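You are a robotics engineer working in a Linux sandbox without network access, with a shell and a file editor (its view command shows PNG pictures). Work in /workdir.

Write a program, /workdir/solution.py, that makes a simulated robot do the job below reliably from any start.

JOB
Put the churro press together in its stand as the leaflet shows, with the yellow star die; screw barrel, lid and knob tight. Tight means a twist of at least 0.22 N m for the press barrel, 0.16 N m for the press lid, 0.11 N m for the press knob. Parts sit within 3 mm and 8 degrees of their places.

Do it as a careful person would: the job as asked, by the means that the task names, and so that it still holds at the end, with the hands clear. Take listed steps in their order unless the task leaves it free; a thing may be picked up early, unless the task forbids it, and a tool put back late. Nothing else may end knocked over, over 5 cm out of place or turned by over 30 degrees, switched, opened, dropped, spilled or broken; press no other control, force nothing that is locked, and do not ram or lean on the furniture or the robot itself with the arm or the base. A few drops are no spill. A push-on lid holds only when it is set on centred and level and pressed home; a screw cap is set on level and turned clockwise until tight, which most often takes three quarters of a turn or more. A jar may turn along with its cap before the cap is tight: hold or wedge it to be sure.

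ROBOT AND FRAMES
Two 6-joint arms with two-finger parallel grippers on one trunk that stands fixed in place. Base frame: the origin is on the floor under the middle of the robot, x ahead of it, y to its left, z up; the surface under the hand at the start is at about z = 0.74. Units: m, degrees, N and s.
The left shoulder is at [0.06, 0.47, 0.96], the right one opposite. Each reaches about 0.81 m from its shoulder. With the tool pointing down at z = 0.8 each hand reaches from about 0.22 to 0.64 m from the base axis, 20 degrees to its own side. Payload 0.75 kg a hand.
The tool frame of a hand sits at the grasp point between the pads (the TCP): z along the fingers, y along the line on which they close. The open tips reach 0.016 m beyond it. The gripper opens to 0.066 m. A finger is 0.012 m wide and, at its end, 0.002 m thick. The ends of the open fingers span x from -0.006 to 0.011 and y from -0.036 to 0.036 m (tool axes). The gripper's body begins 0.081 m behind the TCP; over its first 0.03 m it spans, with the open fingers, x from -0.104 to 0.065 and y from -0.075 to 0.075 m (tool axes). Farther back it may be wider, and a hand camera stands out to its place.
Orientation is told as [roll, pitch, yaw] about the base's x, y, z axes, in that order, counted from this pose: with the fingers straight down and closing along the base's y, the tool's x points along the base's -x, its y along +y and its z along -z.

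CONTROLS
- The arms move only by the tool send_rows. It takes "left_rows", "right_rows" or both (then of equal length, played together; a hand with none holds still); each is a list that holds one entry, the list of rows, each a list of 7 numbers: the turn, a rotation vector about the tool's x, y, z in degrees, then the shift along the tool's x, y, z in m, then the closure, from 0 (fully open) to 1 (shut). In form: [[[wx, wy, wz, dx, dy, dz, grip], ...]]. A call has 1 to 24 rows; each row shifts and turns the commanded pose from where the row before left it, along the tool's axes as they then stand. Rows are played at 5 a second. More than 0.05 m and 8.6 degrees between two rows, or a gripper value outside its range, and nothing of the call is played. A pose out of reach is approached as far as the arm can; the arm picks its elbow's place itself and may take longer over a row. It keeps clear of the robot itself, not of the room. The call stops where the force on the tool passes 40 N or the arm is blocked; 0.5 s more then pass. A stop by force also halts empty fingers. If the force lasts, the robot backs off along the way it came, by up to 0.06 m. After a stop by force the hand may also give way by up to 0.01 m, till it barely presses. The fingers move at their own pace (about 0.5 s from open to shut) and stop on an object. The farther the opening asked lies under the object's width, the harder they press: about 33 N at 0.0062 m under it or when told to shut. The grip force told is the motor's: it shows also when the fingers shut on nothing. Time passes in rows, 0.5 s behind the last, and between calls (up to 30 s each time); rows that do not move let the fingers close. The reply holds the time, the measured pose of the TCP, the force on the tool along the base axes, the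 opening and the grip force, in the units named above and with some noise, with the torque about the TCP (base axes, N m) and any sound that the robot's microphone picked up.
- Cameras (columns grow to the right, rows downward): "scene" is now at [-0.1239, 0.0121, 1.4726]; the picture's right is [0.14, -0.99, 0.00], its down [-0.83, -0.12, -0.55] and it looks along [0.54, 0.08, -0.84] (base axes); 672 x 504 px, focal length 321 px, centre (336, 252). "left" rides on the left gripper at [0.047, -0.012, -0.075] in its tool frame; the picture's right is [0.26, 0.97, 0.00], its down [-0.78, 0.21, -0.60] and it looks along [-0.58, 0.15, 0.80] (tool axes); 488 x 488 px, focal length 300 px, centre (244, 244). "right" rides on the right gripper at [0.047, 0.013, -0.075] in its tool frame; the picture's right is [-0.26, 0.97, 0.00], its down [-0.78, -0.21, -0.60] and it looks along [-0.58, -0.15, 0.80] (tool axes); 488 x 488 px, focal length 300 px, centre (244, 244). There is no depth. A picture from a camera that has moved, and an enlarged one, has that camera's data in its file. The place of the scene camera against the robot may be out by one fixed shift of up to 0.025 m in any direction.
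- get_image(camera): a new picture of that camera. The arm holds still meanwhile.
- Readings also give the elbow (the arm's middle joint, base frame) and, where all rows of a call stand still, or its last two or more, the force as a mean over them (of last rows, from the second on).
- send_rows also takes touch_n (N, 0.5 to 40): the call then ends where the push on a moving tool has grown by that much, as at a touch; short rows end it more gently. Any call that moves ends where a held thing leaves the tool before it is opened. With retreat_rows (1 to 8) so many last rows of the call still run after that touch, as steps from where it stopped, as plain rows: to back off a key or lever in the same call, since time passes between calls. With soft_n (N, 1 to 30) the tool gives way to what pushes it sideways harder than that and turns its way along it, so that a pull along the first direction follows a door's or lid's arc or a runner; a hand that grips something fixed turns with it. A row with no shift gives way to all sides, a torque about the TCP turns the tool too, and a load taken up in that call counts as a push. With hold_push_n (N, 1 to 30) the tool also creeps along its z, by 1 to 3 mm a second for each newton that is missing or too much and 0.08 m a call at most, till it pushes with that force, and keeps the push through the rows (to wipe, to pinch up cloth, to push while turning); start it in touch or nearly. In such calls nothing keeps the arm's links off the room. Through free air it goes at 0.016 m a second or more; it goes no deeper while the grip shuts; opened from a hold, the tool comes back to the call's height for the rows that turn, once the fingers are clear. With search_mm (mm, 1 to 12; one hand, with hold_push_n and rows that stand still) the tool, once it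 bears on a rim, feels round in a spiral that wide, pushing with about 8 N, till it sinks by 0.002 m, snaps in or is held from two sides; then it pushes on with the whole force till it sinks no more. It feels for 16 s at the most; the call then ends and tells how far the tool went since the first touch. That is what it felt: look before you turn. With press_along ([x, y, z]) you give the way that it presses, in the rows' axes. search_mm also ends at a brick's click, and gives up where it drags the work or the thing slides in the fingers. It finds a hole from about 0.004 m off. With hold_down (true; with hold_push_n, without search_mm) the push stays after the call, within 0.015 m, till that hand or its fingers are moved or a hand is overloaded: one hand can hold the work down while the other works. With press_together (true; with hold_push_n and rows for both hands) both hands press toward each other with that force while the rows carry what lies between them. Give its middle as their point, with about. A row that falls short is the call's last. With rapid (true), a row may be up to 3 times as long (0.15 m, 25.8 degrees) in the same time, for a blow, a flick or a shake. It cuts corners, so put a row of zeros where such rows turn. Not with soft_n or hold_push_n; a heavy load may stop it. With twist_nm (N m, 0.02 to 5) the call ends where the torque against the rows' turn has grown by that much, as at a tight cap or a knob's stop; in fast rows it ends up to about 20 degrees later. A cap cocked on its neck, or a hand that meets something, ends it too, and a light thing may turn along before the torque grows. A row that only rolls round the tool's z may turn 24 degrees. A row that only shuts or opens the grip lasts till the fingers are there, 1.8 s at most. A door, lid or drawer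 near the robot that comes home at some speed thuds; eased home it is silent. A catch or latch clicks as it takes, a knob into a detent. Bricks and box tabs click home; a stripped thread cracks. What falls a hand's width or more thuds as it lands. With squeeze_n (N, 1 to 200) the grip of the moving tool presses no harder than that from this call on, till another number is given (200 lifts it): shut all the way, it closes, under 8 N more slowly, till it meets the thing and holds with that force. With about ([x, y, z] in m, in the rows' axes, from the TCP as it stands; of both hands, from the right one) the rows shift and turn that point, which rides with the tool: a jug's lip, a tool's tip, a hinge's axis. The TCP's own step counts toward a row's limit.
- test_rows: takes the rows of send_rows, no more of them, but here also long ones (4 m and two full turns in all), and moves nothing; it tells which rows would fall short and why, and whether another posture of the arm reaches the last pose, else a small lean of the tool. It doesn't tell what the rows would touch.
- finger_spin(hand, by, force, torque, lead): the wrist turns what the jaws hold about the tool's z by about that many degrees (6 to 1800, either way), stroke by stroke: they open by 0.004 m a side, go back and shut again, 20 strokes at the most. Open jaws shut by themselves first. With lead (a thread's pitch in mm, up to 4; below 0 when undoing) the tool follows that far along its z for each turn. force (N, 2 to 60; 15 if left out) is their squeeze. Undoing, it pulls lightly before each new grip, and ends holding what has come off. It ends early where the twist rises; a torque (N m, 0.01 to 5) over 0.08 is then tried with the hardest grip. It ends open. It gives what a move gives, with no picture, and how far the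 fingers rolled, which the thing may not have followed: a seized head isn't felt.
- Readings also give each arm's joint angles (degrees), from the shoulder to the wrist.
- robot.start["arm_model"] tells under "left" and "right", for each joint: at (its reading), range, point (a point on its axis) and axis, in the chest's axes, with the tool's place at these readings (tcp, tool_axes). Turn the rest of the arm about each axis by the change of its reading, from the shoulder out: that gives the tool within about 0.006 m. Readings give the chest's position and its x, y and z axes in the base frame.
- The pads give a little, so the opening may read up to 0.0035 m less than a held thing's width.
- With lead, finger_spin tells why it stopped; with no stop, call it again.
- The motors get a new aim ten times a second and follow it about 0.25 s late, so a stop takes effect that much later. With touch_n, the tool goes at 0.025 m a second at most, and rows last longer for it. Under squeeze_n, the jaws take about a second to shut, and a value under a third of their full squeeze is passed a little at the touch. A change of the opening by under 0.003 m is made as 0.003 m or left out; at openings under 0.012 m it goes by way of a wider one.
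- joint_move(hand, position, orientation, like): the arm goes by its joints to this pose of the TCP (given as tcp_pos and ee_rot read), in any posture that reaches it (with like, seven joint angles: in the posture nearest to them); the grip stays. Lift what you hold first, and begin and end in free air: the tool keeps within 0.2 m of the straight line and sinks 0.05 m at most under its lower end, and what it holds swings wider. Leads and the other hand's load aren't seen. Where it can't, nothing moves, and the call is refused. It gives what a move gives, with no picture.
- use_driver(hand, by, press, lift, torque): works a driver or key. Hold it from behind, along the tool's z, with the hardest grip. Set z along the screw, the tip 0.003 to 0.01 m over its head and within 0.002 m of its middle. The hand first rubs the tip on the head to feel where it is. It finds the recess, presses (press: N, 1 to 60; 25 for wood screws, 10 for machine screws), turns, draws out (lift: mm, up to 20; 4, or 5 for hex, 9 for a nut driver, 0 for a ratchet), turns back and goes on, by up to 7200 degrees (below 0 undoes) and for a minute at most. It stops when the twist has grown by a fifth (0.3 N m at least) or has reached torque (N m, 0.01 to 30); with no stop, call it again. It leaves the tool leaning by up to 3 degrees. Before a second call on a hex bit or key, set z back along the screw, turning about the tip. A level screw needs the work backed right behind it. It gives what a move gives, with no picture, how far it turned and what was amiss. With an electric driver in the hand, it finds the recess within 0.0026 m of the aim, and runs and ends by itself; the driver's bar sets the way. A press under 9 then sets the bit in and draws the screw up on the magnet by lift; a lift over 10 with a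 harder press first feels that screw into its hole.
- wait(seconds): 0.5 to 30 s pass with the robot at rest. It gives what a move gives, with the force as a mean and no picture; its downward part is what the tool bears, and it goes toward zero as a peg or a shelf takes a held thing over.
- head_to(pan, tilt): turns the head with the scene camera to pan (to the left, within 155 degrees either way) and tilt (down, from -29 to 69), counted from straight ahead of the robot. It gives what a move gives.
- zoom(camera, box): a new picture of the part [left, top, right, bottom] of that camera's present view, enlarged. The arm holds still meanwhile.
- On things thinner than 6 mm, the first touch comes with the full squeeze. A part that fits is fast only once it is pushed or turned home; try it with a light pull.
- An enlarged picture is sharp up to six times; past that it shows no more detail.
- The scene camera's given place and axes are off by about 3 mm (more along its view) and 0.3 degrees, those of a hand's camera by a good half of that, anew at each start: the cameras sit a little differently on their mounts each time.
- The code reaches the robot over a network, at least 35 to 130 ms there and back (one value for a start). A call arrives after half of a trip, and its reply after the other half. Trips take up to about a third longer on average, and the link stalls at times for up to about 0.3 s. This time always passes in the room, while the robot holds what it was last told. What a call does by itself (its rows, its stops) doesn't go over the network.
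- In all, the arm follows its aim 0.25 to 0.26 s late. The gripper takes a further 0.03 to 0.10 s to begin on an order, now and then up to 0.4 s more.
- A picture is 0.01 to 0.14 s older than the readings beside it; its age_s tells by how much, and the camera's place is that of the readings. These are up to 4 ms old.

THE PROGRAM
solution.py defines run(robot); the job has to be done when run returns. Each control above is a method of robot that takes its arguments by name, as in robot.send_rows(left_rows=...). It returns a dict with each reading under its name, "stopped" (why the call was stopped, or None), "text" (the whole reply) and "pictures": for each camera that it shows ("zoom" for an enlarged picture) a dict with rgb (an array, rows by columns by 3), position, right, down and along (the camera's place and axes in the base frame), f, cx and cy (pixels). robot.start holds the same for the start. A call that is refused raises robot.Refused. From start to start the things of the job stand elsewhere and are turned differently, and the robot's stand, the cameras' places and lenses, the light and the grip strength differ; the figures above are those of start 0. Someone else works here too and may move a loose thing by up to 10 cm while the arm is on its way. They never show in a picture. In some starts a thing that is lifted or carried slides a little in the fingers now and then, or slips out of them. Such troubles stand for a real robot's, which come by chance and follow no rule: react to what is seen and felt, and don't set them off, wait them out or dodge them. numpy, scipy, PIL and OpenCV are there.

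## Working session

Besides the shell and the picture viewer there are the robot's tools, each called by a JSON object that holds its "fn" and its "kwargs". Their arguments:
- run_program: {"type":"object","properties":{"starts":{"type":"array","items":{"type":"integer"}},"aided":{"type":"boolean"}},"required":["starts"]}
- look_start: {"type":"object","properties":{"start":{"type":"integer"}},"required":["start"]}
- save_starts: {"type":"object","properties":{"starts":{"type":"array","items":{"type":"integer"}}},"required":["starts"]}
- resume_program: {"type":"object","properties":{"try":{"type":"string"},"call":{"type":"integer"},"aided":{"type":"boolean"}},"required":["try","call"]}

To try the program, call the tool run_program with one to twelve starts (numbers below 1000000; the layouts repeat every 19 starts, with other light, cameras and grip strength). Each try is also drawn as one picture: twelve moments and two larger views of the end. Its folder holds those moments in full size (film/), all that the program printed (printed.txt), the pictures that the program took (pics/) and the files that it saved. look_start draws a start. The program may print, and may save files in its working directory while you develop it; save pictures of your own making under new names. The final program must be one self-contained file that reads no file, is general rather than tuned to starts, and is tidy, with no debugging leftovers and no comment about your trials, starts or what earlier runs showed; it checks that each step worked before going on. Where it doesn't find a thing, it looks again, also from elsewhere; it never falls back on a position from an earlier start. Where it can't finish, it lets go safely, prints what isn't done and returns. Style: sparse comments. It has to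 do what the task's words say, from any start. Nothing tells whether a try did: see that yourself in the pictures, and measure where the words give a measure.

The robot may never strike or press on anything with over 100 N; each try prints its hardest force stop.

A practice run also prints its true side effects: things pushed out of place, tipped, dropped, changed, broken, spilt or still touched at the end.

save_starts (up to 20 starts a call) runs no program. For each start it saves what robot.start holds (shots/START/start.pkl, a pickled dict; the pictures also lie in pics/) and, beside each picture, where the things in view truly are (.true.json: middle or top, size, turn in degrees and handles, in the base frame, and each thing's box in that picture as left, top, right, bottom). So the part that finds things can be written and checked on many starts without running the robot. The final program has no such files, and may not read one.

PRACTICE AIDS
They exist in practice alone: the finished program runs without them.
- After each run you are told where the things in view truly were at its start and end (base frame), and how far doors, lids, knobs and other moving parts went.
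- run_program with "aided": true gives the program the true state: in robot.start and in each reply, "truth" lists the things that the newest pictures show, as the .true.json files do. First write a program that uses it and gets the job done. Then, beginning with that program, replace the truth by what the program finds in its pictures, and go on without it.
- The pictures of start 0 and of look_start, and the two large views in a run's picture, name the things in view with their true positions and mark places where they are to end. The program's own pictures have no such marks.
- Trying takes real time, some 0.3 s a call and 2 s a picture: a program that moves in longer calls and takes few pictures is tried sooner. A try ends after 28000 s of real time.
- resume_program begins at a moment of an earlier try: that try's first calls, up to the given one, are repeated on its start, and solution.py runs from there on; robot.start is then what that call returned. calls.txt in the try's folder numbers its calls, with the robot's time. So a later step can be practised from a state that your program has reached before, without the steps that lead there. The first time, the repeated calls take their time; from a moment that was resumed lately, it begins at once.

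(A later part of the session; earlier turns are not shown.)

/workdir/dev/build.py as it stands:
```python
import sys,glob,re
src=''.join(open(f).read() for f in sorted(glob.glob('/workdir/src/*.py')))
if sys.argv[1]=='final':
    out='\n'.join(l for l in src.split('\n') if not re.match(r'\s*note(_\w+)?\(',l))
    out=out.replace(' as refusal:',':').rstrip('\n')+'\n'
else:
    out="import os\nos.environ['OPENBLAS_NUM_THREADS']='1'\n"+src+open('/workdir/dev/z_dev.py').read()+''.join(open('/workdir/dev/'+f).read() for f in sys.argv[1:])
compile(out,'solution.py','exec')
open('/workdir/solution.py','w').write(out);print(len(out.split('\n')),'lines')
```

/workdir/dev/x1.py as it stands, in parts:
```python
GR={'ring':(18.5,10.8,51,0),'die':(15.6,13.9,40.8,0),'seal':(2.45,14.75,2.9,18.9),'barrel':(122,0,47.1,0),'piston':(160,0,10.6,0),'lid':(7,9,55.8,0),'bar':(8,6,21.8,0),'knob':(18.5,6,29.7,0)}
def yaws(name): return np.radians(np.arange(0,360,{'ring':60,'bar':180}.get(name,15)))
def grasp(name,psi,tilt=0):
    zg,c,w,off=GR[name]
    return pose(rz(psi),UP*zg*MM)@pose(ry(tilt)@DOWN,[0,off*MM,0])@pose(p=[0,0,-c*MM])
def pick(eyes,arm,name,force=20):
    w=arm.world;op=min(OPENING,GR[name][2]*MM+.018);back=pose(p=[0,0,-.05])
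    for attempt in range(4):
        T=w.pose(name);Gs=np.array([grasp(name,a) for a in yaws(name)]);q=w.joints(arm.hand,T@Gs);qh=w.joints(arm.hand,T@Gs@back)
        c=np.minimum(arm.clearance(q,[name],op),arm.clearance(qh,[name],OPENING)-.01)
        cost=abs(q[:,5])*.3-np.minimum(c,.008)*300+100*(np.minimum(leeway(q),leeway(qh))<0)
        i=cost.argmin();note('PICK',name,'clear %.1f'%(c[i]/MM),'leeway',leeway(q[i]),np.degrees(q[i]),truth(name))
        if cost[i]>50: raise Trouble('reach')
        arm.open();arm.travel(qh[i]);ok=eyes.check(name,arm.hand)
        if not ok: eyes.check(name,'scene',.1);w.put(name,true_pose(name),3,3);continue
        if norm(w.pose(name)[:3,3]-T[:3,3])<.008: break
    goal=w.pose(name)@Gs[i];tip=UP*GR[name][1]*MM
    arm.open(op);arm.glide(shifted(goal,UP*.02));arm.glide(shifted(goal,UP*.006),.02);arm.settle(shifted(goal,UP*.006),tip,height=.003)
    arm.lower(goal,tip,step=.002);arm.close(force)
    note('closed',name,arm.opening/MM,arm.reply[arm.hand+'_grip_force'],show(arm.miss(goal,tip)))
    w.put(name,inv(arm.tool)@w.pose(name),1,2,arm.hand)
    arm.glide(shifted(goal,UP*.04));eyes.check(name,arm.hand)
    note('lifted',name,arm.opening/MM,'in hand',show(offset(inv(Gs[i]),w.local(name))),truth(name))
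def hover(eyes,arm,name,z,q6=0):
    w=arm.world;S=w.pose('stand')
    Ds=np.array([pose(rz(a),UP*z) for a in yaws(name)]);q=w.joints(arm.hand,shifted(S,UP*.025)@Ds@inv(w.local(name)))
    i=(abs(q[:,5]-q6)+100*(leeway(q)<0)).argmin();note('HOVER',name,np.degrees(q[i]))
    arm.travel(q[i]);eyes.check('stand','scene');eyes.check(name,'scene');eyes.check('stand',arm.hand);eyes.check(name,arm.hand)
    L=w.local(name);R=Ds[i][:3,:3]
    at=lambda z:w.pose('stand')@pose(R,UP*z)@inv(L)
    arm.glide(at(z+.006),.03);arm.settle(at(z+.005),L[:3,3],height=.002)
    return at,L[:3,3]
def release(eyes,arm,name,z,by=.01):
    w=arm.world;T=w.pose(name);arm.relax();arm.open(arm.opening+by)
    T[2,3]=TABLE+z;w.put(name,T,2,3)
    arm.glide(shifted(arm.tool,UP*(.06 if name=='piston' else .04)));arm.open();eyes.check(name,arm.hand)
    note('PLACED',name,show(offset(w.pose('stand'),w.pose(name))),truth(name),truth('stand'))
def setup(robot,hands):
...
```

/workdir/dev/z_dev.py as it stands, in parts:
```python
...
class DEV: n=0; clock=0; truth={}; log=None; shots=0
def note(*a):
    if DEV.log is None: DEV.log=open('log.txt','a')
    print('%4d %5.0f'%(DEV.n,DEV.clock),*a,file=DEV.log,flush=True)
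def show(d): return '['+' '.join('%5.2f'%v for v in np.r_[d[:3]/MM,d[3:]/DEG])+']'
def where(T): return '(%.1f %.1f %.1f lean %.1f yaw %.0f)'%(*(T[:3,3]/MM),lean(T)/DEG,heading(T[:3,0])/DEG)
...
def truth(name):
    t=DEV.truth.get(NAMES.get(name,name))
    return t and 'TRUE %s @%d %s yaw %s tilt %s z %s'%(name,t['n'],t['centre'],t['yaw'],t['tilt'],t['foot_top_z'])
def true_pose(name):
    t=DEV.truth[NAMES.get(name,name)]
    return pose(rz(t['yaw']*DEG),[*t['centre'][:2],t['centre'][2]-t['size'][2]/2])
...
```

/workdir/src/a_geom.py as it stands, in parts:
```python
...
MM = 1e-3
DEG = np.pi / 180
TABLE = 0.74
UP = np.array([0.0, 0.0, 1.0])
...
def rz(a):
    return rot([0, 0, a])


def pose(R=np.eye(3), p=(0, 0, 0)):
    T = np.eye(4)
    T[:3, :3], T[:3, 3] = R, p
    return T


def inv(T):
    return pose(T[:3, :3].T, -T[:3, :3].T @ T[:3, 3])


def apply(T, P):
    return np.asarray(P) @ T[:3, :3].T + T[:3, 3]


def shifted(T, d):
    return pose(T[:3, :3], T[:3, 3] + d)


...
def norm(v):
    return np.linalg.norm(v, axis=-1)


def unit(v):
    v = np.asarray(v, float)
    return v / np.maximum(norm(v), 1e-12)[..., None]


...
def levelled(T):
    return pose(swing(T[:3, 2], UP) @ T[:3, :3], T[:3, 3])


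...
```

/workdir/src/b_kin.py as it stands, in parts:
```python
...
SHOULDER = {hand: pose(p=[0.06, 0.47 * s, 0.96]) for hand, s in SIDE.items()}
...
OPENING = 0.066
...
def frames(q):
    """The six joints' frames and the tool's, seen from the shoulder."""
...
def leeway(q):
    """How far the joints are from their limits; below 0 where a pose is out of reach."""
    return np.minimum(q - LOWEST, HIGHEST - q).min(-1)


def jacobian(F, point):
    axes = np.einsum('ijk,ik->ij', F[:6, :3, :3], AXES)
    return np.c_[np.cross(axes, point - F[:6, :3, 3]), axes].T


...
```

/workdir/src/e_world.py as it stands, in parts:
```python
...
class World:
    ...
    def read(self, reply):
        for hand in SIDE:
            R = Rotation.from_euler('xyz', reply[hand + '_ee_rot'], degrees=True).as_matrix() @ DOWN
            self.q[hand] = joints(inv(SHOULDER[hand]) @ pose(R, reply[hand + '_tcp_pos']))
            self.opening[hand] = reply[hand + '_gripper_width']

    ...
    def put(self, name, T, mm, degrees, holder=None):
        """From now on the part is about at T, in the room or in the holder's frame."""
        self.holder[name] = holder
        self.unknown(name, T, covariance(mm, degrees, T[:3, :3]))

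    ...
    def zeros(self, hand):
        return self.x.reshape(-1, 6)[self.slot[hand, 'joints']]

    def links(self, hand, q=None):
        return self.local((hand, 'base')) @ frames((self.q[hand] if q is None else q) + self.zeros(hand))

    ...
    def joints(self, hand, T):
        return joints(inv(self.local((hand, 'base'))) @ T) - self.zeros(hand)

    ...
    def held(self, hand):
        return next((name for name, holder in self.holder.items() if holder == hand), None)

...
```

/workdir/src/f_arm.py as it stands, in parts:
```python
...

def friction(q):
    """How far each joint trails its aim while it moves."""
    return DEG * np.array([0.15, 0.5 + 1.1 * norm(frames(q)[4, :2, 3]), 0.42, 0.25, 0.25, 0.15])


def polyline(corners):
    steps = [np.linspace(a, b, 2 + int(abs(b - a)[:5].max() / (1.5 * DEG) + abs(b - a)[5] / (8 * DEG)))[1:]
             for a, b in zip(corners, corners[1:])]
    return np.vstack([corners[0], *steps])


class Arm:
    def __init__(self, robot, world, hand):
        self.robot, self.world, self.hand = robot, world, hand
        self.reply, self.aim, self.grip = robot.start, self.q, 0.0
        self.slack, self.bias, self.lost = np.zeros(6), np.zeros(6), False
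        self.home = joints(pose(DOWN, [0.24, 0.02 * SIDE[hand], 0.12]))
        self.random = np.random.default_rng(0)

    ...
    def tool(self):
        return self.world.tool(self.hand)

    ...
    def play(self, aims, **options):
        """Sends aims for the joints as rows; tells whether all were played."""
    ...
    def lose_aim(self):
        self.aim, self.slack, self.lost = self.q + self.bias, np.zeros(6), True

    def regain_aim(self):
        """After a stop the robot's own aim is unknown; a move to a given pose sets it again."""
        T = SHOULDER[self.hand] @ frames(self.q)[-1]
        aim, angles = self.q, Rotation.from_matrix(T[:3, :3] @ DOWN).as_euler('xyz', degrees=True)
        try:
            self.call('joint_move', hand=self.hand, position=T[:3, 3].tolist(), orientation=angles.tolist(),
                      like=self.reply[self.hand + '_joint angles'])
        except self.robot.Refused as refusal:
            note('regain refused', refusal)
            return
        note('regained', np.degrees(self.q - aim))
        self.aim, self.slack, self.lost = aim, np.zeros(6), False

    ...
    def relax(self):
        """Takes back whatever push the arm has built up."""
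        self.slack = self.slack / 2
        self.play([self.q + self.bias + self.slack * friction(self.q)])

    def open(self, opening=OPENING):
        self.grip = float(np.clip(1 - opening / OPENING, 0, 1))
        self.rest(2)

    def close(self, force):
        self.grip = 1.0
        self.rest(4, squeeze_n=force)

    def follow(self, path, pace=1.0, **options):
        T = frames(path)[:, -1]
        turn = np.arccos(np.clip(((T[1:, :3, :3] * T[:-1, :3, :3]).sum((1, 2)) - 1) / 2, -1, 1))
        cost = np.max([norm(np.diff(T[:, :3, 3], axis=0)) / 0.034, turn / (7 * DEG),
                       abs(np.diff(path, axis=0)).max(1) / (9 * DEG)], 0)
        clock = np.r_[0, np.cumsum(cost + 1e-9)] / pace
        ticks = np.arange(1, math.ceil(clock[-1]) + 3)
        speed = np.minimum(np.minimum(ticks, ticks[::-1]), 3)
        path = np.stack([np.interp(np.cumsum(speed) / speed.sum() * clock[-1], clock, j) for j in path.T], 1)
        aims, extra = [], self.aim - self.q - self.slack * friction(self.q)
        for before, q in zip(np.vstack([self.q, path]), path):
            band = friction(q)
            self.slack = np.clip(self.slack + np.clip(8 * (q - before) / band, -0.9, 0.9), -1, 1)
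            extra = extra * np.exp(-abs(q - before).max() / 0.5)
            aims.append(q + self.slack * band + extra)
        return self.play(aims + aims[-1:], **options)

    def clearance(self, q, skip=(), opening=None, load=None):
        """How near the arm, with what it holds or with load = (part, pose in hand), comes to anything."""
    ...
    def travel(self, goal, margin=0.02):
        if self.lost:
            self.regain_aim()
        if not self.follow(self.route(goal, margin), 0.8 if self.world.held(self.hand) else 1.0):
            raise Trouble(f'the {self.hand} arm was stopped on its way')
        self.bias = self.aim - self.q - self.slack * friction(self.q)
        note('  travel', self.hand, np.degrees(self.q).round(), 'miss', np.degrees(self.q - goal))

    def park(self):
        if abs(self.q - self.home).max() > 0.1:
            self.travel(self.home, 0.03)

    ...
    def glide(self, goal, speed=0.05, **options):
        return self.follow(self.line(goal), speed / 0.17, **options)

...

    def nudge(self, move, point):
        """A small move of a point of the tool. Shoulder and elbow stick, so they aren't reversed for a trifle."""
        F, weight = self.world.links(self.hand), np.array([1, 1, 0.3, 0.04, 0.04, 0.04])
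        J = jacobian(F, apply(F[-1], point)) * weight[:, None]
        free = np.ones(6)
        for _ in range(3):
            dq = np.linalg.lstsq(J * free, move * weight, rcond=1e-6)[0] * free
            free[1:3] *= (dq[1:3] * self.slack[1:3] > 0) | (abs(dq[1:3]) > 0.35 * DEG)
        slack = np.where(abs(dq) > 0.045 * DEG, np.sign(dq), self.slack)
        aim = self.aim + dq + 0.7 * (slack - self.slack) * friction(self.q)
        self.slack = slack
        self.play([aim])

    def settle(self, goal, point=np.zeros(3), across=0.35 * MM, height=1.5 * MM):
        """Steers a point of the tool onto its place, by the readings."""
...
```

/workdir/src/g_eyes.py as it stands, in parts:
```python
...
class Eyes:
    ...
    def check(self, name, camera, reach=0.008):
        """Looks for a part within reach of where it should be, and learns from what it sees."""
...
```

View /workdir/v/a.png

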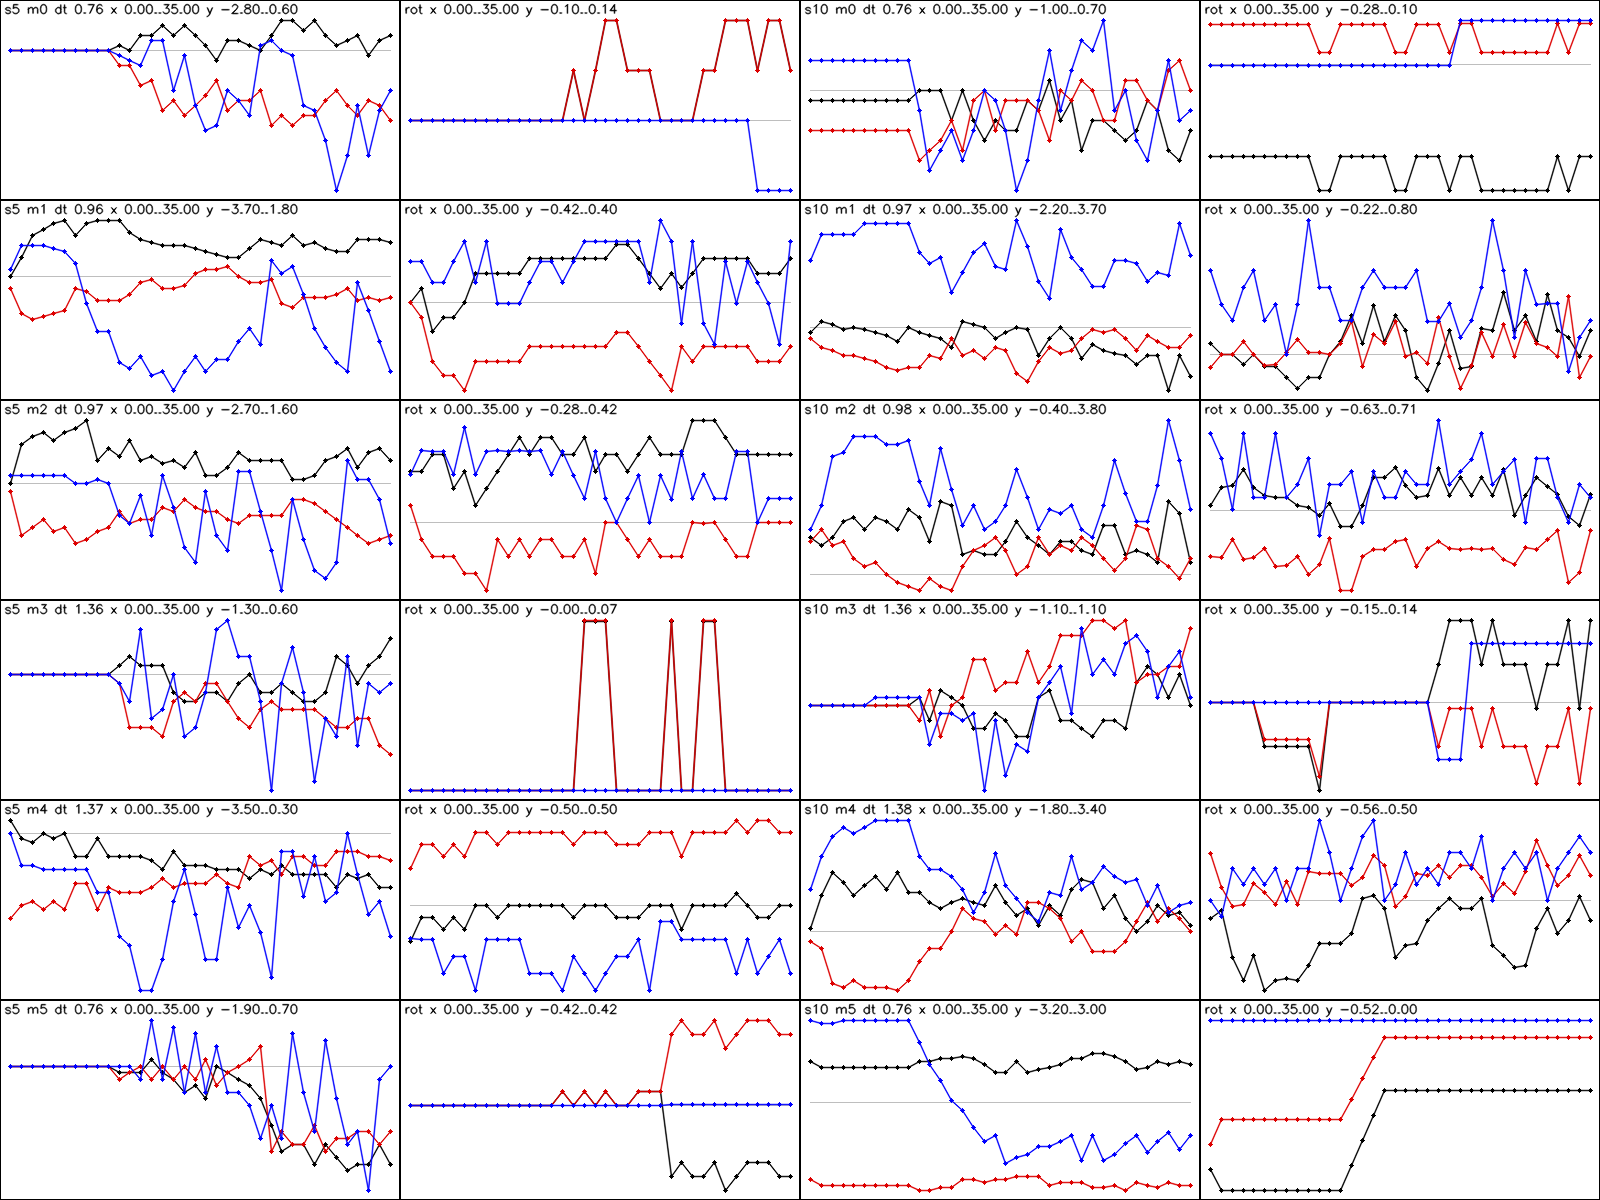

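```bash
cd /workdir && python3 - <<'EOF'
s=open('src/f_arm.py').read()
a=s.index('def friction');b=s.index('def polyline')
s=s[:a]+'''def friction(q):
    """How far each joint's aim may move either way before the joint follows."""
    return DEG * np.array([0.15, 0.45 + 1.1 * norm(frames(q)[4, :2, 3]), 0.35, 0.12, 0.15, 0.15])


def lead(q, slack):
    """How far the aims lie ahead of the joints, by sag and by where each stands in its friction band."""
    return slack * friction(q) - DEG * np.array([0, 2.6 * norm(frames(q)[4, :2, 3]) - 0.2, 0.35, 0, 0, 0])


'''+s[b:]
s=s.replace("self.slack * friction(self.q)","lead(self.q, self.slack)").replace("aims.append(q + self.slack * band + extra)","aims.append(q + lead(q, self.slack) + extra)")
s=s.replace("""            band = friction(q)
            self.slack = np.clip(self.slack + np.clip(8 * (q - before) / band, -0.9, 0.9), -1, 1)""","""            self.slack = np.clip(self.slack + np.clip(8 * (q - before) / friction(q), -0.9, 0.9), -1, 1)""")
s=s.replace("np.zeros(6), np.zeros(6), False\n        self.home","np.zeros(6), np.zeros(6), True\n        self.home")
s=s.replace("self.aim, self.slack, self.lost = self.q + self.bias, np.zeros(6), True","self.aim, self.slack, self.lost = self.q + self.bias + lead(self.q, 0), np.zeros(6), True")
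s=s.replace("""        T = SHOULDER[self.hand] @ frames(self.q)[-1]
        aim, angles = self.q, Rotation""","""        aim = self.q + lead(self.q, 0)
        T = SHOULDER[self.hand] @ frames(aim)[-1]
        angles = Rotation""")
s=s.replace("""        return self.play(aims + aims[-1:], **options)
""","""        played = self.play(aims + aims[-1:], **options)
        note_lag(self)
        return played
""")
a=s.index('    def nudge')
s=s[:a]+'''    def shift(self, d, **options):
        """Shifts the aim without turning it, which the arm follows most steadily."""
        q, aim = self.q, self.aim
        self.play([joints(shifted(frames(aim)[-1], d))], **options)
        moved = self.q - q
        slack = np.clip(self.slack + (self.aim - aim - moved) / friction(q), -1, 1)
        self.slack = np.where(abs(moved) > 0.05 * DEG, np.sign(moved), slack)

    def nudge(self, move, point):
        """Finds the shift of the aim that, for all the friction, moves a point of the tool by so much."""
        F = self.world.links(self.hand)
        extra = self.random.normal(0, MM, (3000, 3)) * self.random.uniform(0, 1, (3000, 1)) * [1.5, 1.5, 3]
        band = friction(self.q) * [0.75, 1, 0.8, 1, 1, 1]
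        ahead = self.slack * band + (move + extra) @ np.linalg.inv(jacobian(F, F[-1, :3, 3]))[:, :3].T
        gone = (ahead - np.clip(ahead, -band, band)) @ jacobian(F, apply(F[-1], point))[:3].T
        cost = norm((gone - move) * [1, 1, 0.5]) ** 2 + norm(extra * [0.13, 0.13, 0.06]) ** 2
        self.shift(move + extra[cost.argmin()])
        return gone[cost.argmin()]

    def approach(self, goal, point, height):
        """Comes down, well aligned, to a height over goal."""
        self.glide(shifted(goal, UP * (height + 0.008)), 0.04)
        self.glide(shifted(goal, UP * (height + 0.003)), 0.02)
        self.bias = self.aim - self.q - lead(self.q, self.slack)
        note('  approach', show(self.miss(goal, point)), 'bias', np.degrees(self.bias))

    def lower(self, goal, point, gate=0.0, step=1.5 * MM, push=5 * MM, within=0.35 * MM):
        """Sinks to goal in small steps, centred before it passes the gate, unless it comes to bear on something.

        Gives the way that is left."""
        pushed, waited = 0.0, 0
        for _ in range(90):
            miss = self.miss(goal, point)
            if miss[2] > -0.4 * MM or pushed > push:
                break
            down = min(step, -miss[2])
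            if gate and -miss[2] > gate and norm(miss[:2]) > within * (1 + waited / 8):
                down = np.clip((-miss[2] - gate - MM) / 3, 0, down)
                waited += down < 0.5 * MM
            meant = self.nudge(np.r_[miss[:2] * (0.8 if pushed < 2.5 * MM else 0), -down], point)[2]
            pushed = max(0.0, pushed - meant - 1.3 * max(self.miss(goal, point)[2] - miss[2], 0))
            note('    lower', show(self.miss(goal, point)), 'pushed %.1f' % (pushed / MM), self.slack[:3], self.reply[self.hand + '_wrist_force'])
        return -self.miss(goal, point)[2]

    def roll(self, angle, step=12 * DEG, sink=0.0, **options):
        """Turns the wrist clockwise, seen from behind, while the aim sinks."""
        T, rows = frames(self.aim)[-1], math.ceil(abs(angle) / step)
        share = np.arange(1, rows + 1) / rows
        self.slack[5] = np.sign(angle)
        return self.play([joints(shifted(T @ pose(rz(angle * t)), -UP * sink * t)) for t in share], **options)


'''
open('src/f_arm.py','w').write(s)
s=open('dev/z_dev.py').read()
s+='''def note_lag(a): pickle.dump((a.hand,a.q,a.aim,a.slack.copy(),a.lost,a.world.held(a.hand)),open('lag.pkl','ab'))
'''
open('dev/z_dev.py','w').write(s)
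s=open('dev/x1.py').read()
s=s.replace("np.arange(0,360,{'ring':60,'bar':180}.get(name,15)))","np.arange(0,360,{'ring':60,'stand':60,'bar':180}.get(name,15)))")
s=s.replace("pose(rz(psi),UP*zg*MM)","pose(rz(psi+(np.pi/6 if name in('ring','stand') else 0)),UP*(zg+(6.5*abs(np.sin(tilt)) if name=='stand' else 0))*MM)").replace("GR={","GR={'stand':(46,11.5,13.9,33),")
s=s.replace("arm.glide(shifted(goal,UP*.02));arm.glide(shifted(goal,UP*.006),.02);arm.settle(shifted(goal,UP*.006),tip,height=.003)\n    arm.lower(goal,tip,step=.002)","arm.approach(goal,tip,.007)\n    arm.lower(goal,tip,.001,.002)")
s=s.replace("    arm.glide(at(z+.006),.03);arm.settle(at(z+.005),L[:3,3],height=.002)\n","    arm.approach(at(z),L[:3,3],.007)\n").replace("shifted(S,UP*.025)","shifted(S,UP*.03)")
s=s.replace("back=pose(p=[0,0,-.05])","back=pose(p=[0,0,-.065 if name=='piston' else -.05])")
s+='''
def drag(eyes,arm,spot):
    w=arm.world;back=pose(p=[0,0,-.05]);op=.026
    for attempt in range(3):
        S=w.pose('stand');d=np.r_[spot-S[:2,3],0]
        opts=[(a,t,f) for a in yaws('stand') for t in np.radians(np.arange(-50,51,10)) for f in(0,np.pi)]
        Gs=np.array([grasp('stand',a,t)@pose(rz(f)) for a,t,f in opts]);Q=[w.joints(arm.hand,X) for X in(S@Gs,S@Gs@back,shifted(S,d)@Gs)]
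        c=np.min([arm.clearance(q,['stand'],op) for q in Q],0)
        cost=np.array([abs(t) for a,t,f in opts])*2-np.minimum(c,.02)*200+100*(np.min([leeway(q) for q in Q],0)<0)-((S@Gs)[:,:3,3]-S[:3,3])@unit(d)*20+.1*abs(Q[0][:,5])
        i=cost.argmin();note('DRAG',cost[i],np.degrees(opts[i]),c[i],np.degrees(Q[0][i]))
        arm.open();arm.travel(Q[1][i])
        if not eyes.check('stand',arm.hand): eyes.check('stand','scene');w.put('stand',true_pose('stand'),3,1);continue
        break
    goal=w.pose('stand')@Gs[i];arm.open(op);arm.glide(shifted(goal,UP*.03));arm.approach(goal,UP*.012,.012);arm.lower(goal,UP*.012,step=.003);arm.close(60)
    note('closed',arm.opening,arm.reply[arm.hand+'_grip_force'])
    A=frames(arm.aim)[-1];n=int(norm(d)/.01)
    for k in range(1,n+4):
        arm.play([joints(shifted(A,d*(k-j)/n+UP*.006)) for j in(.75,.5,.25,0)])
        note('  drag',k,show(arm.miss(shifted(goal,d*k/n),UP*.012)),arm.reply[arm.hand+'_wrist_force'],arm.opening)
        if (arm.tool[:3,3]-goal[:3,3])@unit(d)>norm(d)-.004: break
    arm.relax();T=levelled(arm.tool@inv(Gs[i]));T[2,3]=TABLE;w.put('stand',T,[5,5,.1],[.05,.05,8]);arm.open(op);arm.glide(shifted(arm.tool,UP*.05));arm.open()
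    ok=eyes.check('stand',arm.hand);note('DRAGGED',where(w.pose('stand')),truth('stand'))
    if not ok: w.put('stand',true_pose('stand'),3,1)
def screw(eyes,arm,name,at,p,torque,pitch=2*MM):
    total=0;w=arm.world
    for stroke in range(4):
        while arm.q[5]<150*DEG:
            arm.roll(10*DEG,5*DEG,pitch/36);total+=10
            note('  screw',total,'twist %.2f'%arm.twist,'lag6 %.2f'%((arm.aim-arm.q)[5]/DEG),show(arm.miss(at,p)),arm.reply[arm.hand+'_wrist_force'],arm.opening)
            if abs(arm.twist)>torque: break
            if total%90==0: eyes.check(name,'scene');note(truth(name),truth('stand'),truth('piston'),truth('bar'))
        eyes.check(name,arm.hand);note(truth(name),truth('stand'))
        if abs(arm.twist)>torque: return
        arm.relax();arm.open(min(OPENING,arm.opening+.012));arm.roll(-280*DEG,20*DEG);arm.close(60)
'''
open('dev/x1.py','w').write(s)
EOF
cat > dev/x2.py <<'EOF'
def run(robot):
    try:
        robot,world,arms,eyes=setup(robot,['left','right']);a=arms['right']
        drag(eyes,a,np.array([.27,-.03]));a.park();a=arms['left']
        pick(eyes,a,'ring');at,p=hover(eyes,a,'ring',.0506);note('left',a.lower(at(.037),p,.0146)/MM);release(eyes,a,'ring',.0398)
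        pick(eyes,a,'die');at,p=hover(eyes,a,'die',.0636-.0097);note('left',a.lower(at(.0636-.0135+.0005),p,.0045)/MM);release(eyes,a,'die',.033)
        pick(eyes,a,'seal',8);at,p=hover(eyes,a,'seal',.0636);note('left',a.lower(at(.0636-.0012),p,.002)/MM);release(eyes,a,'seal',.0518)
        a.park();a=arms['right']
        pick(eyes,a,'barrel',60);at,p=hover(eyes,a,'barrel',.0636,-2);note('left',a.lower(at(.050),p,.0146)/MM)
        screw(eyes,a,'barrel',at(.050),p,.4);release(eyes,a,'barrel',.055)
        pickle.dump((DEV.n,world,arms,eyes),open('barrel.pkl','wb'))
        pick(eyes,a,'piston',60);at,p=hover(eyes,a,'piston',.185);note('left',a.lower(at(.170),p,.016)/MM);a.glide(at(.12),.03);a.glide(at(.065),.03);note('left',a.lower(at(.045),p,.012)/MM);release(eyes,a,'piston',.052)
        pickle.dump((DEV.n,world,arms,eyes),open('piston.pkl','wb'))
        pick(eyes,a,'lid',60);at,p=hover(eyes,a,'lid',.24,-2);note('left',a.lower(at(.165),p,.075,.003)/MM)
        screw(eyes,a,'lid',at(.165),p,.3);release(eyes,a,'lid',.174)
        pickle.dump((DEV.n,world,arms,eyes),open('lid.pkl','wb'))
        pick(eyes,a,'bar',30);at,p=hover(eyes,a,'bar',.248);note('left',a.lower(at(.215),p,.034,.002)/MM);release(eyes,a,'bar',.223)
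        pickle.dump((DEV.n,world,arms,eyes),open('bar.pkl','wb'))
        pick(eyes,a,'knob',60);at,p=hover(eyes,a,'knob',.248,-2);note('left',a.lower(at(.23),p,.019)/MM)
        screw(eyes,a,'knob',at(.23),p,.22);release(eyes,a,'knob',.238)
    except Exception: note(traceback.format_exc());print(traceback.format_exc())
EOF
python3 dev/build.py x1.py x2.py
```

```text
1098 lines
```

{"fn": "run_program", "kwargs": {"starts": [2,3,14,12], "aided": true}}

```text
start 2: the program ran to its end; ended at 164 s after 87 calls; force stops 9, the hardest at 40 N; side effects: churro stand is still touched; picture: runs/014_start2/film.png
truly, at the start (base frame, m): press stand middle [0.484, -0.013, 0.765], turned -95.0 degrees; nozzle ring middle [0.475, 0.133, 0.758], turned 82.0 degrees; star die middle [0.311, 0.27, 0.749], turned 45.0 degrees; sealing ring middle [0.483, 0.28, 0.756], turned -90.0 degrees; press piston middle [0.53, -0.418, 0.838], turned 57.0 degrees; handle bar middle [0.388, -0.21, 0.754], turned -90.0 degrees; press barrel middle [0.445, -0.16, 0.811], turned -32.0 degrees; press lid middle [0.421, -0.437, 0.751], turned 103.0 degrees; press knob middle [0.327, -0.32, 0.753], turned 85.0 degrees; flat die middle [0.393, 0.15, 0.758], turned -90.0 degrees; barrel tray middle [0.438, -0.25, 0.749], turned -90.0 degrees; nozzle tray middle [0.438, 0.23, 0.749], turned -90.0 degrees; round die middle [0.393, 0.31, 0.758], turned -90.0 degrees
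truly, at the end (base frame, m): press stand middle [0.435, -0.037, 0.765], turned -98.0 degrees; nozzle ring middle [0.475, 0.133, 0.758], turned 82.0 degrees; star die middle [0.311, 0.27, 0.749], turned 45.0 degrees; sealing ring middle [0.483, 0.28, 0.756], turned -90.0 degrees; press piston middle [0.53, -0.418, 0.838], turned 57.0 degrees; handle bar middle [0.388, -0.21, 0.754], turned -90.0 degrees; press barrel middle [0.445, -0.16, 0.811], turned -32.0 degrees; press lid middle [0.421, -0.437, 0.751], turned 103.0 degrees; press knob middle [0.327, -0.32, 0.753], turned 85.0 degrees; flat die middle [0.393, 0.15, 0.758], turned -90.0 degrees; barrel tray middle [0.438, -0.25, 0.749], turned -90.0 degrees; nozzle tray middle [0.438, 0.23, 0.749], turned -90.0 degrees; churro press leaflet middle [0.735, -0.02, 0.873], turned -96.0 degrees; round die middle [0.393, 0.31, 0.758], turned -90.0 degrees
Traceback (most recent call last):
  File "solution.py", line 1080, in run
    drag(eyes,a,np.array([.27,-.03]));a.park();a=arms['left']
    ~~~~^^^^^^^^^^^^^^^^^^^^^^^^^^^^^
  File "solution.py", line 1060, in drag
    arm.play([joints(shifted(A,d*(k-j)/n+UP*.006)) for j in(.75,.5,.25,0)])
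    ~~~~~~~~^^^^^^^^^^^^^^^^^^^^^^^^^^^^^^^^^^^^^^^^^^^^^^^^^^^^^^^^^^^^^^^
  File "solution.py", line 677, in play
    reply = self.call('send_rows', **{self.hand + '_rows': [rows[first:first + 24]]}, **options)
  File "solution.py", line 666, in call
    self.reply = getattr(self.robot, control)(**arguments)
                 ~~~~~~~~~~~~~~~~~~~~~~~~~~~~^^^^^^^^^^^^^
  File "solution.py", line 963, in f
    DEV.n+=1;r=getattr(s._r,name)(**k);s.see(r)
               ~~~~~~~~~~~~~~~~~~^^^^^
Refused: row 1 steps farther than a row can; nothing moved

start 3: the program ran to its end; ended at 542 s after 420 calls; force stops 0; side effects: none; picture: runs/014_start3/film.png
truly, at the start (base frame, m): press stand middle [0.329, -0.011, 0.765], turned -3.0 degrees; nozzle ring middle [0.452, 0.164, 0.758], turned 47.0 degrees; star die middle [0.343, 0.23, 0.758], turned -90.0 degrees; sealing ring middle [0.433, 0.28, 0.756], turned -90.0 degrees; press piston middle [0.424, -0.428, 0.838], turned -12.0 degrees; handle bar middle [0.338, -0.21, 0.754], turned -90.0 degrees; press barrel middle [0.444, -0.146, 0.811], turned -69.0 degrees; press lid middle [0.292, -0.417, 0.751], turned 98.0 degrees; press knob middle [0.479, -0.425, 0.753], turned -166.0 degrees; flat die middle [0.343, 0.15, 0.758], turned -90.0 degrees; nozzle tray middle [0.388, 0.23, 0.749], turned -90.0 degrees; round die middle [0.343, 0.31, 0.758], turned -90.0 degrees; churro press leaflet middle [0.687, -0.044, 0.873], turned -93.0 degrees; barrel tray middle [0.388, -0.25, 0.749], turned -90.0 degrees
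truly, at the end (base frame, m): press stand middle [0.27, -0.036, 0.765], turned -3.0 degrees; nozzle ring middle [0.27, -0.036, 0.792], turned -65.0 degrees; star die middle [0.271, -0.036, 0.783], turned -125.0 degrees; sealing ring middle [0.27, -0.035, 0.794], turned -133.0 degrees; press piston middle [0.424, -0.428, 0.838], turned -12.0 degrees; handle bar middle [0.338, -0.21, 0.754], turned -90.0 degrees; press barrel middle [0.27, -0.036, 0.861], turned 60.0 degrees; press lid middle [0.292, -0.417, 0.751], turned 98.0 degrees; press knob middle [0.479, -0.425, 0.753], turned -166.0 degrees; flat die middle [0.345, 0.154, 0.758], turned -90.0 degrees; barrel tray middle [0.388, -0.25, 0.749], turned -90.0 degrees; round die middle [0.345, 0.314, 0.758], turned -90.0 degrees; nozzle tray middle [0.391, 0.234, 0.749], turned -90.0 degrees; churro press leaflet middle [0.687, -0.044, 0.873], turned -93.0 degrees
Traceback (most recent call last):
  File "solution.py", line 1087, in run
    pickle.dump((DEV.n,world,arms,eyes),open('barrel.pkl','wb'))
    ~~~~~~~~~~~^^^^^^^^^^^^^^^^^^^^^^^^^^^^^^^^^^^^^^^^^^^^^^^^^
_pickle.PicklingError: Can't pickle <class '<run_path>.World'>: import of module '<run_path>' failed

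start 14: the program ran to its end; ended at 525 s after 439 calls; force stops 2, the hardest at 40 N; side effects: none; picture: runs/014_start14/film.png
truly, at the start (base frame, m): press stand middle [0.474, -0.012, 0.765], turned 92.0 degrees; nozzle ring middle [0.426, 0.169, 0.758], turned -91.0 degrees; star die middle [0.404, 0.343, 0.755], turned -2.0 degrees; sealing ring middle [0.428, 0.279, 0.756], turned -91.0 degrees; press piston middle [0.269, -0.294, 0.838], turned 43.0 degrees; handle bar middle [0.338, -0.21, 0.754], turned -90.0 degrees; press barrel middle [0.443, -0.181, 0.811], turned 83.0 degrees; press lid middle [0.454, -0.273, 0.757], turned -171.0 degrees; press knob middle [0.359, -0.416, 0.753], turned 118.0 degrees; flat die middle [0.336, 0.15, 0.758], turned -91.0 degrees; barrel tray middle [0.388, -0.25, 0.749], turned -90.0 degrees; nozzle tray middle [0.382, 0.229, 0.749], turned -91.0 degrees; round die middle [0.338, 0.31, 0.758], turned -91.0 degrees
truly, at the end (base frame, m): press stand middle [0.272, -0.046, 0.765], turned 93.0 degrees; nozzle ring middle [0.272, -0.046, 0.792], turned -89.0 degrees; star die middle [0.271, -0.047, 0.783], turned -58.0 degrees; sealing ring middle [0.272, -0.047, 0.794], turned -148.0 degrees; press piston middle [0.269, -0.294, 0.838], turned 43.0 degrees; handle bar middle [0.338, -0.21, 0.754], turned -90.0 degrees; press barrel middle [0.272, -0.046, 0.861], turned -145.0 degrees; press lid middle [0.454, -0.273, 0.757], turned -171.0 degrees; press knob middle [0.359, -0.416, 0.753], turned 118.0 degrees; flat die middle [0.336, 0.15, 0.758], turned -91.0 degrees; barrel tray middle [0.388, -0.25, 0.749], turned -90.0 degrees; round die middle [0.338, 0.31, 0.758], turned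 -91.0 degrees; nozzle tray middle [0.382, 0.23, 0.749], turned -91.0 degrees; churro press leaflet middle [0.683, -0.021, 0.873], turned -88.0 degrees
Traceback (most recent call last):
  File "solution.py", line 1087, in run
    pickle.dump((DEV.n,world,arms,eyes),open('barrel.pkl','wb'))
    ~~~~~~~~~~~^^^^^^^^^^^^^^^^^^^^^^^^^^^^^^^^^^^^^^^^^^^^^^^^^
_pickle.PicklingError: Can't pickle <class '<run_path>.World'>: import of module '<run_path>' failed

start 12: the program ran to its end; ended at 208 s after 126 calls; force stops 11, the hardest at 40 N; side effects: churro stand on the floor; churro tray1 is still touched; churro collar is still touched; picture: runs/014_start12/film.png
truly, at the start (base frame, m): press stand middle [0.43, -0.002, 0.765], turned -179.0 degrees; nozzle ring middle [0.504, 0.17, 0.758], turned 177.0 degrees; star die middle [0.418, 0.237, 0.756], turned 114.0 degrees; sealing ring middle [0.533, 0.28, 0.756], turned -90.0 degrees; press piston middle [0.535, -0.262, 0.844], turned -174.0 degrees; handle bar middle [0.438, -0.21, 0.754], turned -90.0 degrees; press barrel middle [0.538, -0.165, 0.811], turned -90.0 degrees; press lid middle [0.553, -0.408, 0.751], turned 26.0 degrees; press knob middle [0.41, -0.318, 0.759], turned 151.0 degrees; flat die middle [0.443, 0.15, 0.758], turned -90.0 degrees; barrel tray middle [0.488, -0.25, 0.749], turned -90.0 degrees; nozzle tray middle [0.488, 0.23, 0.749], turned -90.0 degrees; round die middle [0.443, 0.31, 0.758], turned -90.0 degrees
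truly, at the end (base frame, m): press stand middle [0.346, -0.147, 0.025], turned 154.0 degrees; nozzle ring middle [0.509, 0.096, 0.758], turned 173.0 degrees; star die middle [0.426, 0.202, 0.756], turned 113.0 degrees; sealing ring middle [0.542, 0.241, 0.756], turned -92.0 degrees; press piston middle [0.535, -0.262, 0.844], turned -174.0 degrees; handle bar middle [0.438, -0.21, 0.754], turned -90.0 degrees; press barrel middle [0.538, -0.165, 0.811], turned -90.0 degrees; press lid middle [0.553, -0.408, 0.751], turned 26.0 degrees; press knob middle [0.41, -0.318, 0.759], turned 151.0 degrees; flat die middle [0.449, 0.115, 0.758], turned -92.0 degrees; nozzle tray middle [0.496, 0.192, 0.749], turned -92.0 degrees; round die middle [0.453, 0.274, 0.758], turned -92.0 degrees; churro press leaflet middle [0.787, -0.067, 0.873], turned -82.0 degrees; barrel tray middle [0.488, -0.25, 0.749], turned -90.0 degrees; yellow t-shirt middle [0.741, 0.468, 0.777], its own corners (two of the hem, then the upper outer ends) [[0.738, 0.472, 0.769], [0.747, 0.463, 0.746], [0.763, 0.537, 0.746], [0.752, 0.388, 0.766]], the middle of its top edge [0.803, 0.472, 0.75], 21% lying open; white wash basket middle [0.748, 0.475, 0.78], turned 0.0 degrees
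Traceback (most recent call last):
  File "solution.py", line 1081, in run
    pick(eyes,a,'ring');at,p=hover(eyes,a,'ring',.0506);note('left',a.lower(at(.037),p,.0146)/MM);release(eyes,a,'ring',.0398)
                             ~~~~~^^^^^^^^^^^^^^^^^^^^^
  File "solution.py", line 1023, in hover
    arm.travel(q[i]);eyes.check('stand','scene');eyes.check(name,'scene');eyes.check('stand',arm.hand);eyes.check(name,arm.hand)
    ~~~~~~~~~~^^^^^^
  File "solution.py", line 776, in travel
    raise Trouble(f'the {self.hand} arm was stopped on its way')
<run_path>.Trouble: the left arm was stopped on its way
```

```bash
cd /workdir; for s in 3 14 2 12; do echo == $s; sed -n '/DRAG /,/DRAGGED/p' runs/014_start$s/log.txt | grep -v lower | cut -c1-210 | head -$([ $s = 14 ] && echo 36 || echo 18); done
```

```text
== 3
  69   150 DRAG -4.574382471290843 [60.  0.  0.] 0.027444542531925242 [ 63.18  42.97  74.59   1.79  60.13 -24.93]
  71   156   travel right [ 63.  39.  73.   2.  67. -25.] miss [ 0.01  0.06  0.09 -0.11  0.21  0.15]
  72   156   see stand  right score 0.88 share 0.88 chi   4.9 [ 0.67  0.31 -0.36  0.00 -0.09 -0.05] (327.7 -11.5 739.6 lean 0.1 yaw -3)
  76   162   approach [-0.17 -0.69 -15.38 -0.15  0.05 -0.40] bias [ 0.07 -0.19  0.1   0.02 -0.03  0.12]
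  82   168 closed 0.0083 33.3
  83   170   drag 1 [-12.26 -2.65 -0.29  0.16  0.55 -0.13] [19.3, 28.0, -1.9] 0.0083
  84   171   drag 2 [-17.80 -1.21  0.04  0.26  0.85 -0.25] [21.3, 25.6, -1.6] 0.0083
  85   173   drag 3 [-19.79  0.90  0.45  0.56  1.09  0.13] [22.5, 23.7, -2.1] 0.0083
  86   174   drag 4 [-20.65  2.00  0.88  0.75  1.12  0.30] [22.6, 22.1, -1.8] 0.0083
  87   176   drag 5 [-20.70  2.60  1.23  0.94  1.05  0.38] [21.2, 21.0, -2.0] 0.0083
  88   177   drag 6 [-21.88  2.61  1.01  0.83  1.19  0.35] [21.2, 20.7, -1.9] 0.0083
  89   178   drag 7 [-22.89  2.05  1.19  0.82  1.34  0.53] [20.1, 19.2, -0.7] 0.0083
  94   184   see stand  right score 0.87 share 0.89 chi   1.1 [-3.12  3.98 -0.05  0.03 -0.08  0.10] (268.3 -36.6 740.0 lean 0.1 yaw -3)
  94   184 DRAGGED (268.5 -36.9 740.0 lean 0.0 yaw -3) TRUE stand @94 [0.27, -0.036, 0.765] yaw -3.0 tilt 0 z [0.74, 0.791]
== 14
  66   131 DRAG -4.459174260082484 [0. 0. 0.] 0.026496273565890845 [ 47.96  60.54  40.27   2.2   79.51 -72.96]
  68   137   travel right [ 48.  58.  35.   2.  87. -73.] miss [ 0.24  0.66 -0.88 -0.15  0.4   0.39]
  69   137   see stand  right score 0.87 share 0.88 chi   3.1 [-0.43 -0.00  0.15 -0.08  0.14  0.06] (472.5 -12.3 740.1 lean 0.2 yaw 92)
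  73   143   approach [-1.39 -2.54 -20.42 -0.70  0.38 -0.31] bias [-0.1  -0.62  0.92 -0.21 -0.18  0.06]
  83   152 closed 0.0083 33.1
  84   153 STOP right stopped in row 4 (right hand): the force on the tool passed its limit at 40 N (the readings are from after the stop); the commanded pose is now the measured one right joints allow a turn a
  84   153   drag 1 [-10.49  0.12  0.90 -0.63  0.78 -0.25] [-21.6, -23.7, -3.6] 0.0082
  85   155 STOP right stopped in row 4 (right hand): the force on the tool passed its limit at 40 N (the readings are from after the stop); the commanded pose is now the measured one right joints allow a turn a
  85   155   drag 2 [-13.77  3.33  0.99 -1.21  1.84 -0.07] [-17.7, -20.3, -4.5] 0.0085
  86   156   drag 3 [-16.17  6.21  0.99 -0.80  1.52  0.18] [29.8, 24.5, 0.0] 0.0085
  87   158   drag 4 [-18.84  8.41  1.07 -0.66  1.62  0.32] [31.4, 23.3, -0.9] 0.0085
  88   159   drag 5 [-19.29  9.82  1.26 -0.47  1.64  0.46] [29.5, 20.4, -0.1] 0.0085
  89   160   drag 6 [-20.62 10.49  1.06 -0.50  1.64  0.42] [30.0, 20.5, -0.7] 0.0085
  90   162   drag 7 [-21.07 11.04  1.16 -0.58  1.72  0.37] [28.6, 20.2, -1.2] 0.0085
  91   163   drag 8 [-21.11 11.23  1.07 -0.47  1.68  0.33] [27.3, 18.8, -2.2] 0.0085
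  92   164   drag 9 [-20.94 11.29  1.19 -0.50  1.68  0.29] [26.1, 18.3, -0.6] 0.0085
  93   166   drag 10 [-21.49 11.38  1.20 -0.40  1.65  0.16] [25.7, 17.6, -1.4] 0.0085
  94   167   drag 11 [-21.14 11.17  1.21 -0.29  1.61  0.23] [25.7, 17.8, -2.6] 0.0085
  95   168   drag 12 [-21.07 10.80  1.13 -0.46  1.64  0.10] [25.9, 17.3, -1.4] 0.0085
  96   170   drag 13 [-22.52 10.53  1.44 -0.54  1.72  0.07] [25.9, 17.6, -1.9] 0.0085
  97   171   drag 14 [-21.77 10.54  1.17 -0.39  1.60 -0.06] [25.3, 16.8, -2.4] 0.0083
  98   173   drag 15 [-19.31 10.45  1.30 -0.24  1.49 -0.08] [21.3, 15.2, -2.4] 0.0083
  99   174   drag 16 [-20.37 10.28  1.12 -0.32  1.57 -0.11] [22.6, 16.2, -3.2] 0.0085
 100   175   drag 17 [-18.89 10.17  1.26 -0.25  1.40 -0.23] [20.9, 16.6, -4.9] 0.0085
 101   177   drag 18 [-18.85  9.98  1.27 -0.47  1.51 -0.36] [22.7, 17.9, -3.8] 0.0085
 102   178   drag 19 [-18.92  9.84  1.49 -0.42  1.56 -0.38] [22.6, 17.8, -4.5] 0.0083
 103   180   drag 20 [-19.88  9.81  1.42 -0.31  1.52 -0.39] [20.5, 15.4, -4.2] 0.0083
 104   181   drag 21 [-18.03  9.46  1.45 -0.35  1.52 -0.51] [20.4, 17.0, -4.0] 0.0085
 105   182   drag 22 [-20.18  9.50  1.37 -0.38  1.52 -0.53] [21.5, 17.1, -4.8] 0.0083
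 110   188   see stand  right score 0.90 share 0.88 chi   1.7 [-0.26 -6.42 -0.13  0.03  0.05  0.12] (270.8 -47.0 739.9 lean 0.1 yaw 93)
 110   188 DRAGGED (270.8 -46.6 740.0 lean 0.0 yaw 93) TRUE stand @110 [0.272, -0.046, 0.765] yaw 93.0 tilt 0 z [0.74, 0.791]
== 2
  64   136 DRAG -4.135658053854986 [180. -10.   0.] 0.021189405099943177 [ 44.61  59.    44.12  10.59  74.26 -69.57]
  66   142   travel right [ 44.  55.  43.  10.  80. -69.] miss [-0.12  0.1   0.31 -0.14  0.04  0.22]
  67   142   see stand  right score 0.93 share 0.91 chi   1.0 [ 0.07 -0.24 -0.14 -0.03 -0.02  0.02] (483.8 -12.6 739.9 lean 0.0 yaw -95)
  71   148   approach [ 0.21 -0.72 -12.32 -0.06 -0.14  0.02] bias [ 0.03 -0.94  0.29  0.02 -0.    0.11]
  77   154 closed 0.0082 29.2
  78   155 STOP right stopped in row 4 (right hand): the force on the tool passed its limit at 40 N (the readings are from after the stop); the commanded pose is now the measured one right joints allow a turn a
  78   155   drag 1 [-10.87 -0.08 -0.27 -0.63  0.48  0.02] [-22.1, -21.2, -3.5] 0.0084
  79   156 STOP right stopped in row 3 (right hand): the force on the tool passed its limit at 40 N (the readings are from after the stop); the commanded pose is now the measured one right joints allow a turn a
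  79   156   drag 2 [-18.52  1.71  0.31 -0.97  0.77  0.27] [-22.0, -21.6, -3.9] 0.0084
  80   158 STOP right stopped in row 3 (right hand): the force on the tool passed its limit at 40 N (the readings are from after the stop); the commanded pose is now the measured one right joints allow a turn a
  80   158   drag 3 [-25.71  3.41  0.77 -1.16  1.23  0.83] [-17.6, -17.1, -1.1] 0.0084
  81   159 STOP right stopped in row 3 (right hand): the force on the tool passed its limit at 40 N (the readings are from after the stop); the commanded pose is now the measured one right joints allow a turn a
  81   159   drag 4 [-29.71  6.94  0.67 -0.82  1.16  1.27] [-25.2, -22.5, -0.2] 0.0084
  82   160 STOP right stopped in row 3 (right hand): the force on the tool passed its limit at 40 N (the readings are from after the stop); the commanded pose is now the measured one right joints allow a turn a
  82   160   drag 5 [-35.50  8.42  0.72 -1.14  1.67  1.56] [-20.3, -18.7, -2.4] 0.0084
  83   161 STOP right stopped in row 3 (right hand): the force on the tool passed its limit at 40 N (the readings are from after the stop); the commanded pose is now the measured one right joints allow a turn a
  83   161   drag 6 [-37.55 10.89  0.50 -0.95  1.96  2.06] [-22.7, -21.0, -0.4] 0.0084
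  84   162 STOP right stopped in row 3 (right hand): the force on the tool passed its limit at 40 N (the readings are from after the stop); the commanded pose is now the measured one right joints allow a turn a
== 12
  67   133 DRAG -4.589574471865087 [240.   0.   0.] 0.027913169913720795 [ 55.41  60.23  41.43  -4.58  80.05 -35.51]
  69   139   travel right [ 55.  57.  38.  -5.  86. -35.] miss [-0.02 -0.05  0.39 -0.11 -0.47  0.13]
  70   139   see stand  right score 0.91 share 0.86 chi   3.8 [ 0.55  0.16 -0.52  0.10 -0.04  0.14] (430.1 0.1 739.5 lean 0.1 yaw -178)
  74   145   approach [ 0.09 -0.05 -13.65 -0.02  0.04 -0.09] bias [ 0.05 -0.52  0.5   0.05 -0.14 -0.03]
  83   153 closed 0.0082 22.8
  84   154 STOP right stopped in row 3 (right hand): the force on the tool passed its limit at 40 N (the readings are from after the stop); the commanded pose is now the measured one right joints allow a turn a
  84   154   drag 1 [-11.53 -0.83  1.10  0.29 -0.04  0.01] [-18.4, -27.2, -4.5] 0.0082
  85   155 STOP right stopped in row 3 (right hand): the force on the tool passed its limit at 40 N (the readings are from after the stop); the commanded pose is now the measured one right joints allow a turn a
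  85   155   drag 2 [-18.67  0.54  1.20  0.12  0.36  0.27] [-20.7, -29.4, -2.9] 0.0082
  86   156 STOP right stopped in row 3 (right hand): the force on the tool passed its limit at 40 N (the readings are from after the stop); the commanded pose is now the measured one right joints allow a turn a
  86   156   drag 3 [-25.59  1.43  0.93  0.05  0.77  0.40] [-18.9, -27.5, -2.0] 0.0082
  87   158 STOP right stopped in row 3 (right hand): the force on the tool passed its limit at 40 N (the readings are from after the stop); the commanded pose is now the measured one right joints allow a turn a
  87   158   drag 4 [-30.62  3.84  1.05  0.22  0.84  1.02] [-20.0, -29.8, -1.0] 0.0085
  88   159 STOP right stopped in row 3 (right hand): the force on the tool passed its limit at 40 N (the readings are from after the stop); the commanded pose is now the measured one right joints allow a turn a
  88   159   drag 5 [-34.62  6.46  0.98  0.41  1.51  1.55] [-18.1, -27.1, -1.0] 0.0085
  89   160 STOP right stopped in row 3 (right hand): the force on the tool passed its limit at 40 N (the readings are from after the stop); the commanded pose is now the measured one right joints allow a turn a
  89   160   drag 6 [-39.62  7.19  0.94  0.66  1.58  1.91] [-9.0, -13.3, -1.3] 0.0085
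  90   161 STOP right stopped in row 3 (right hand): the force on the tool passed its limit at 40 N (the readings are from after the stop); the commanded pose is now the measured one right joints allow a turn a
```

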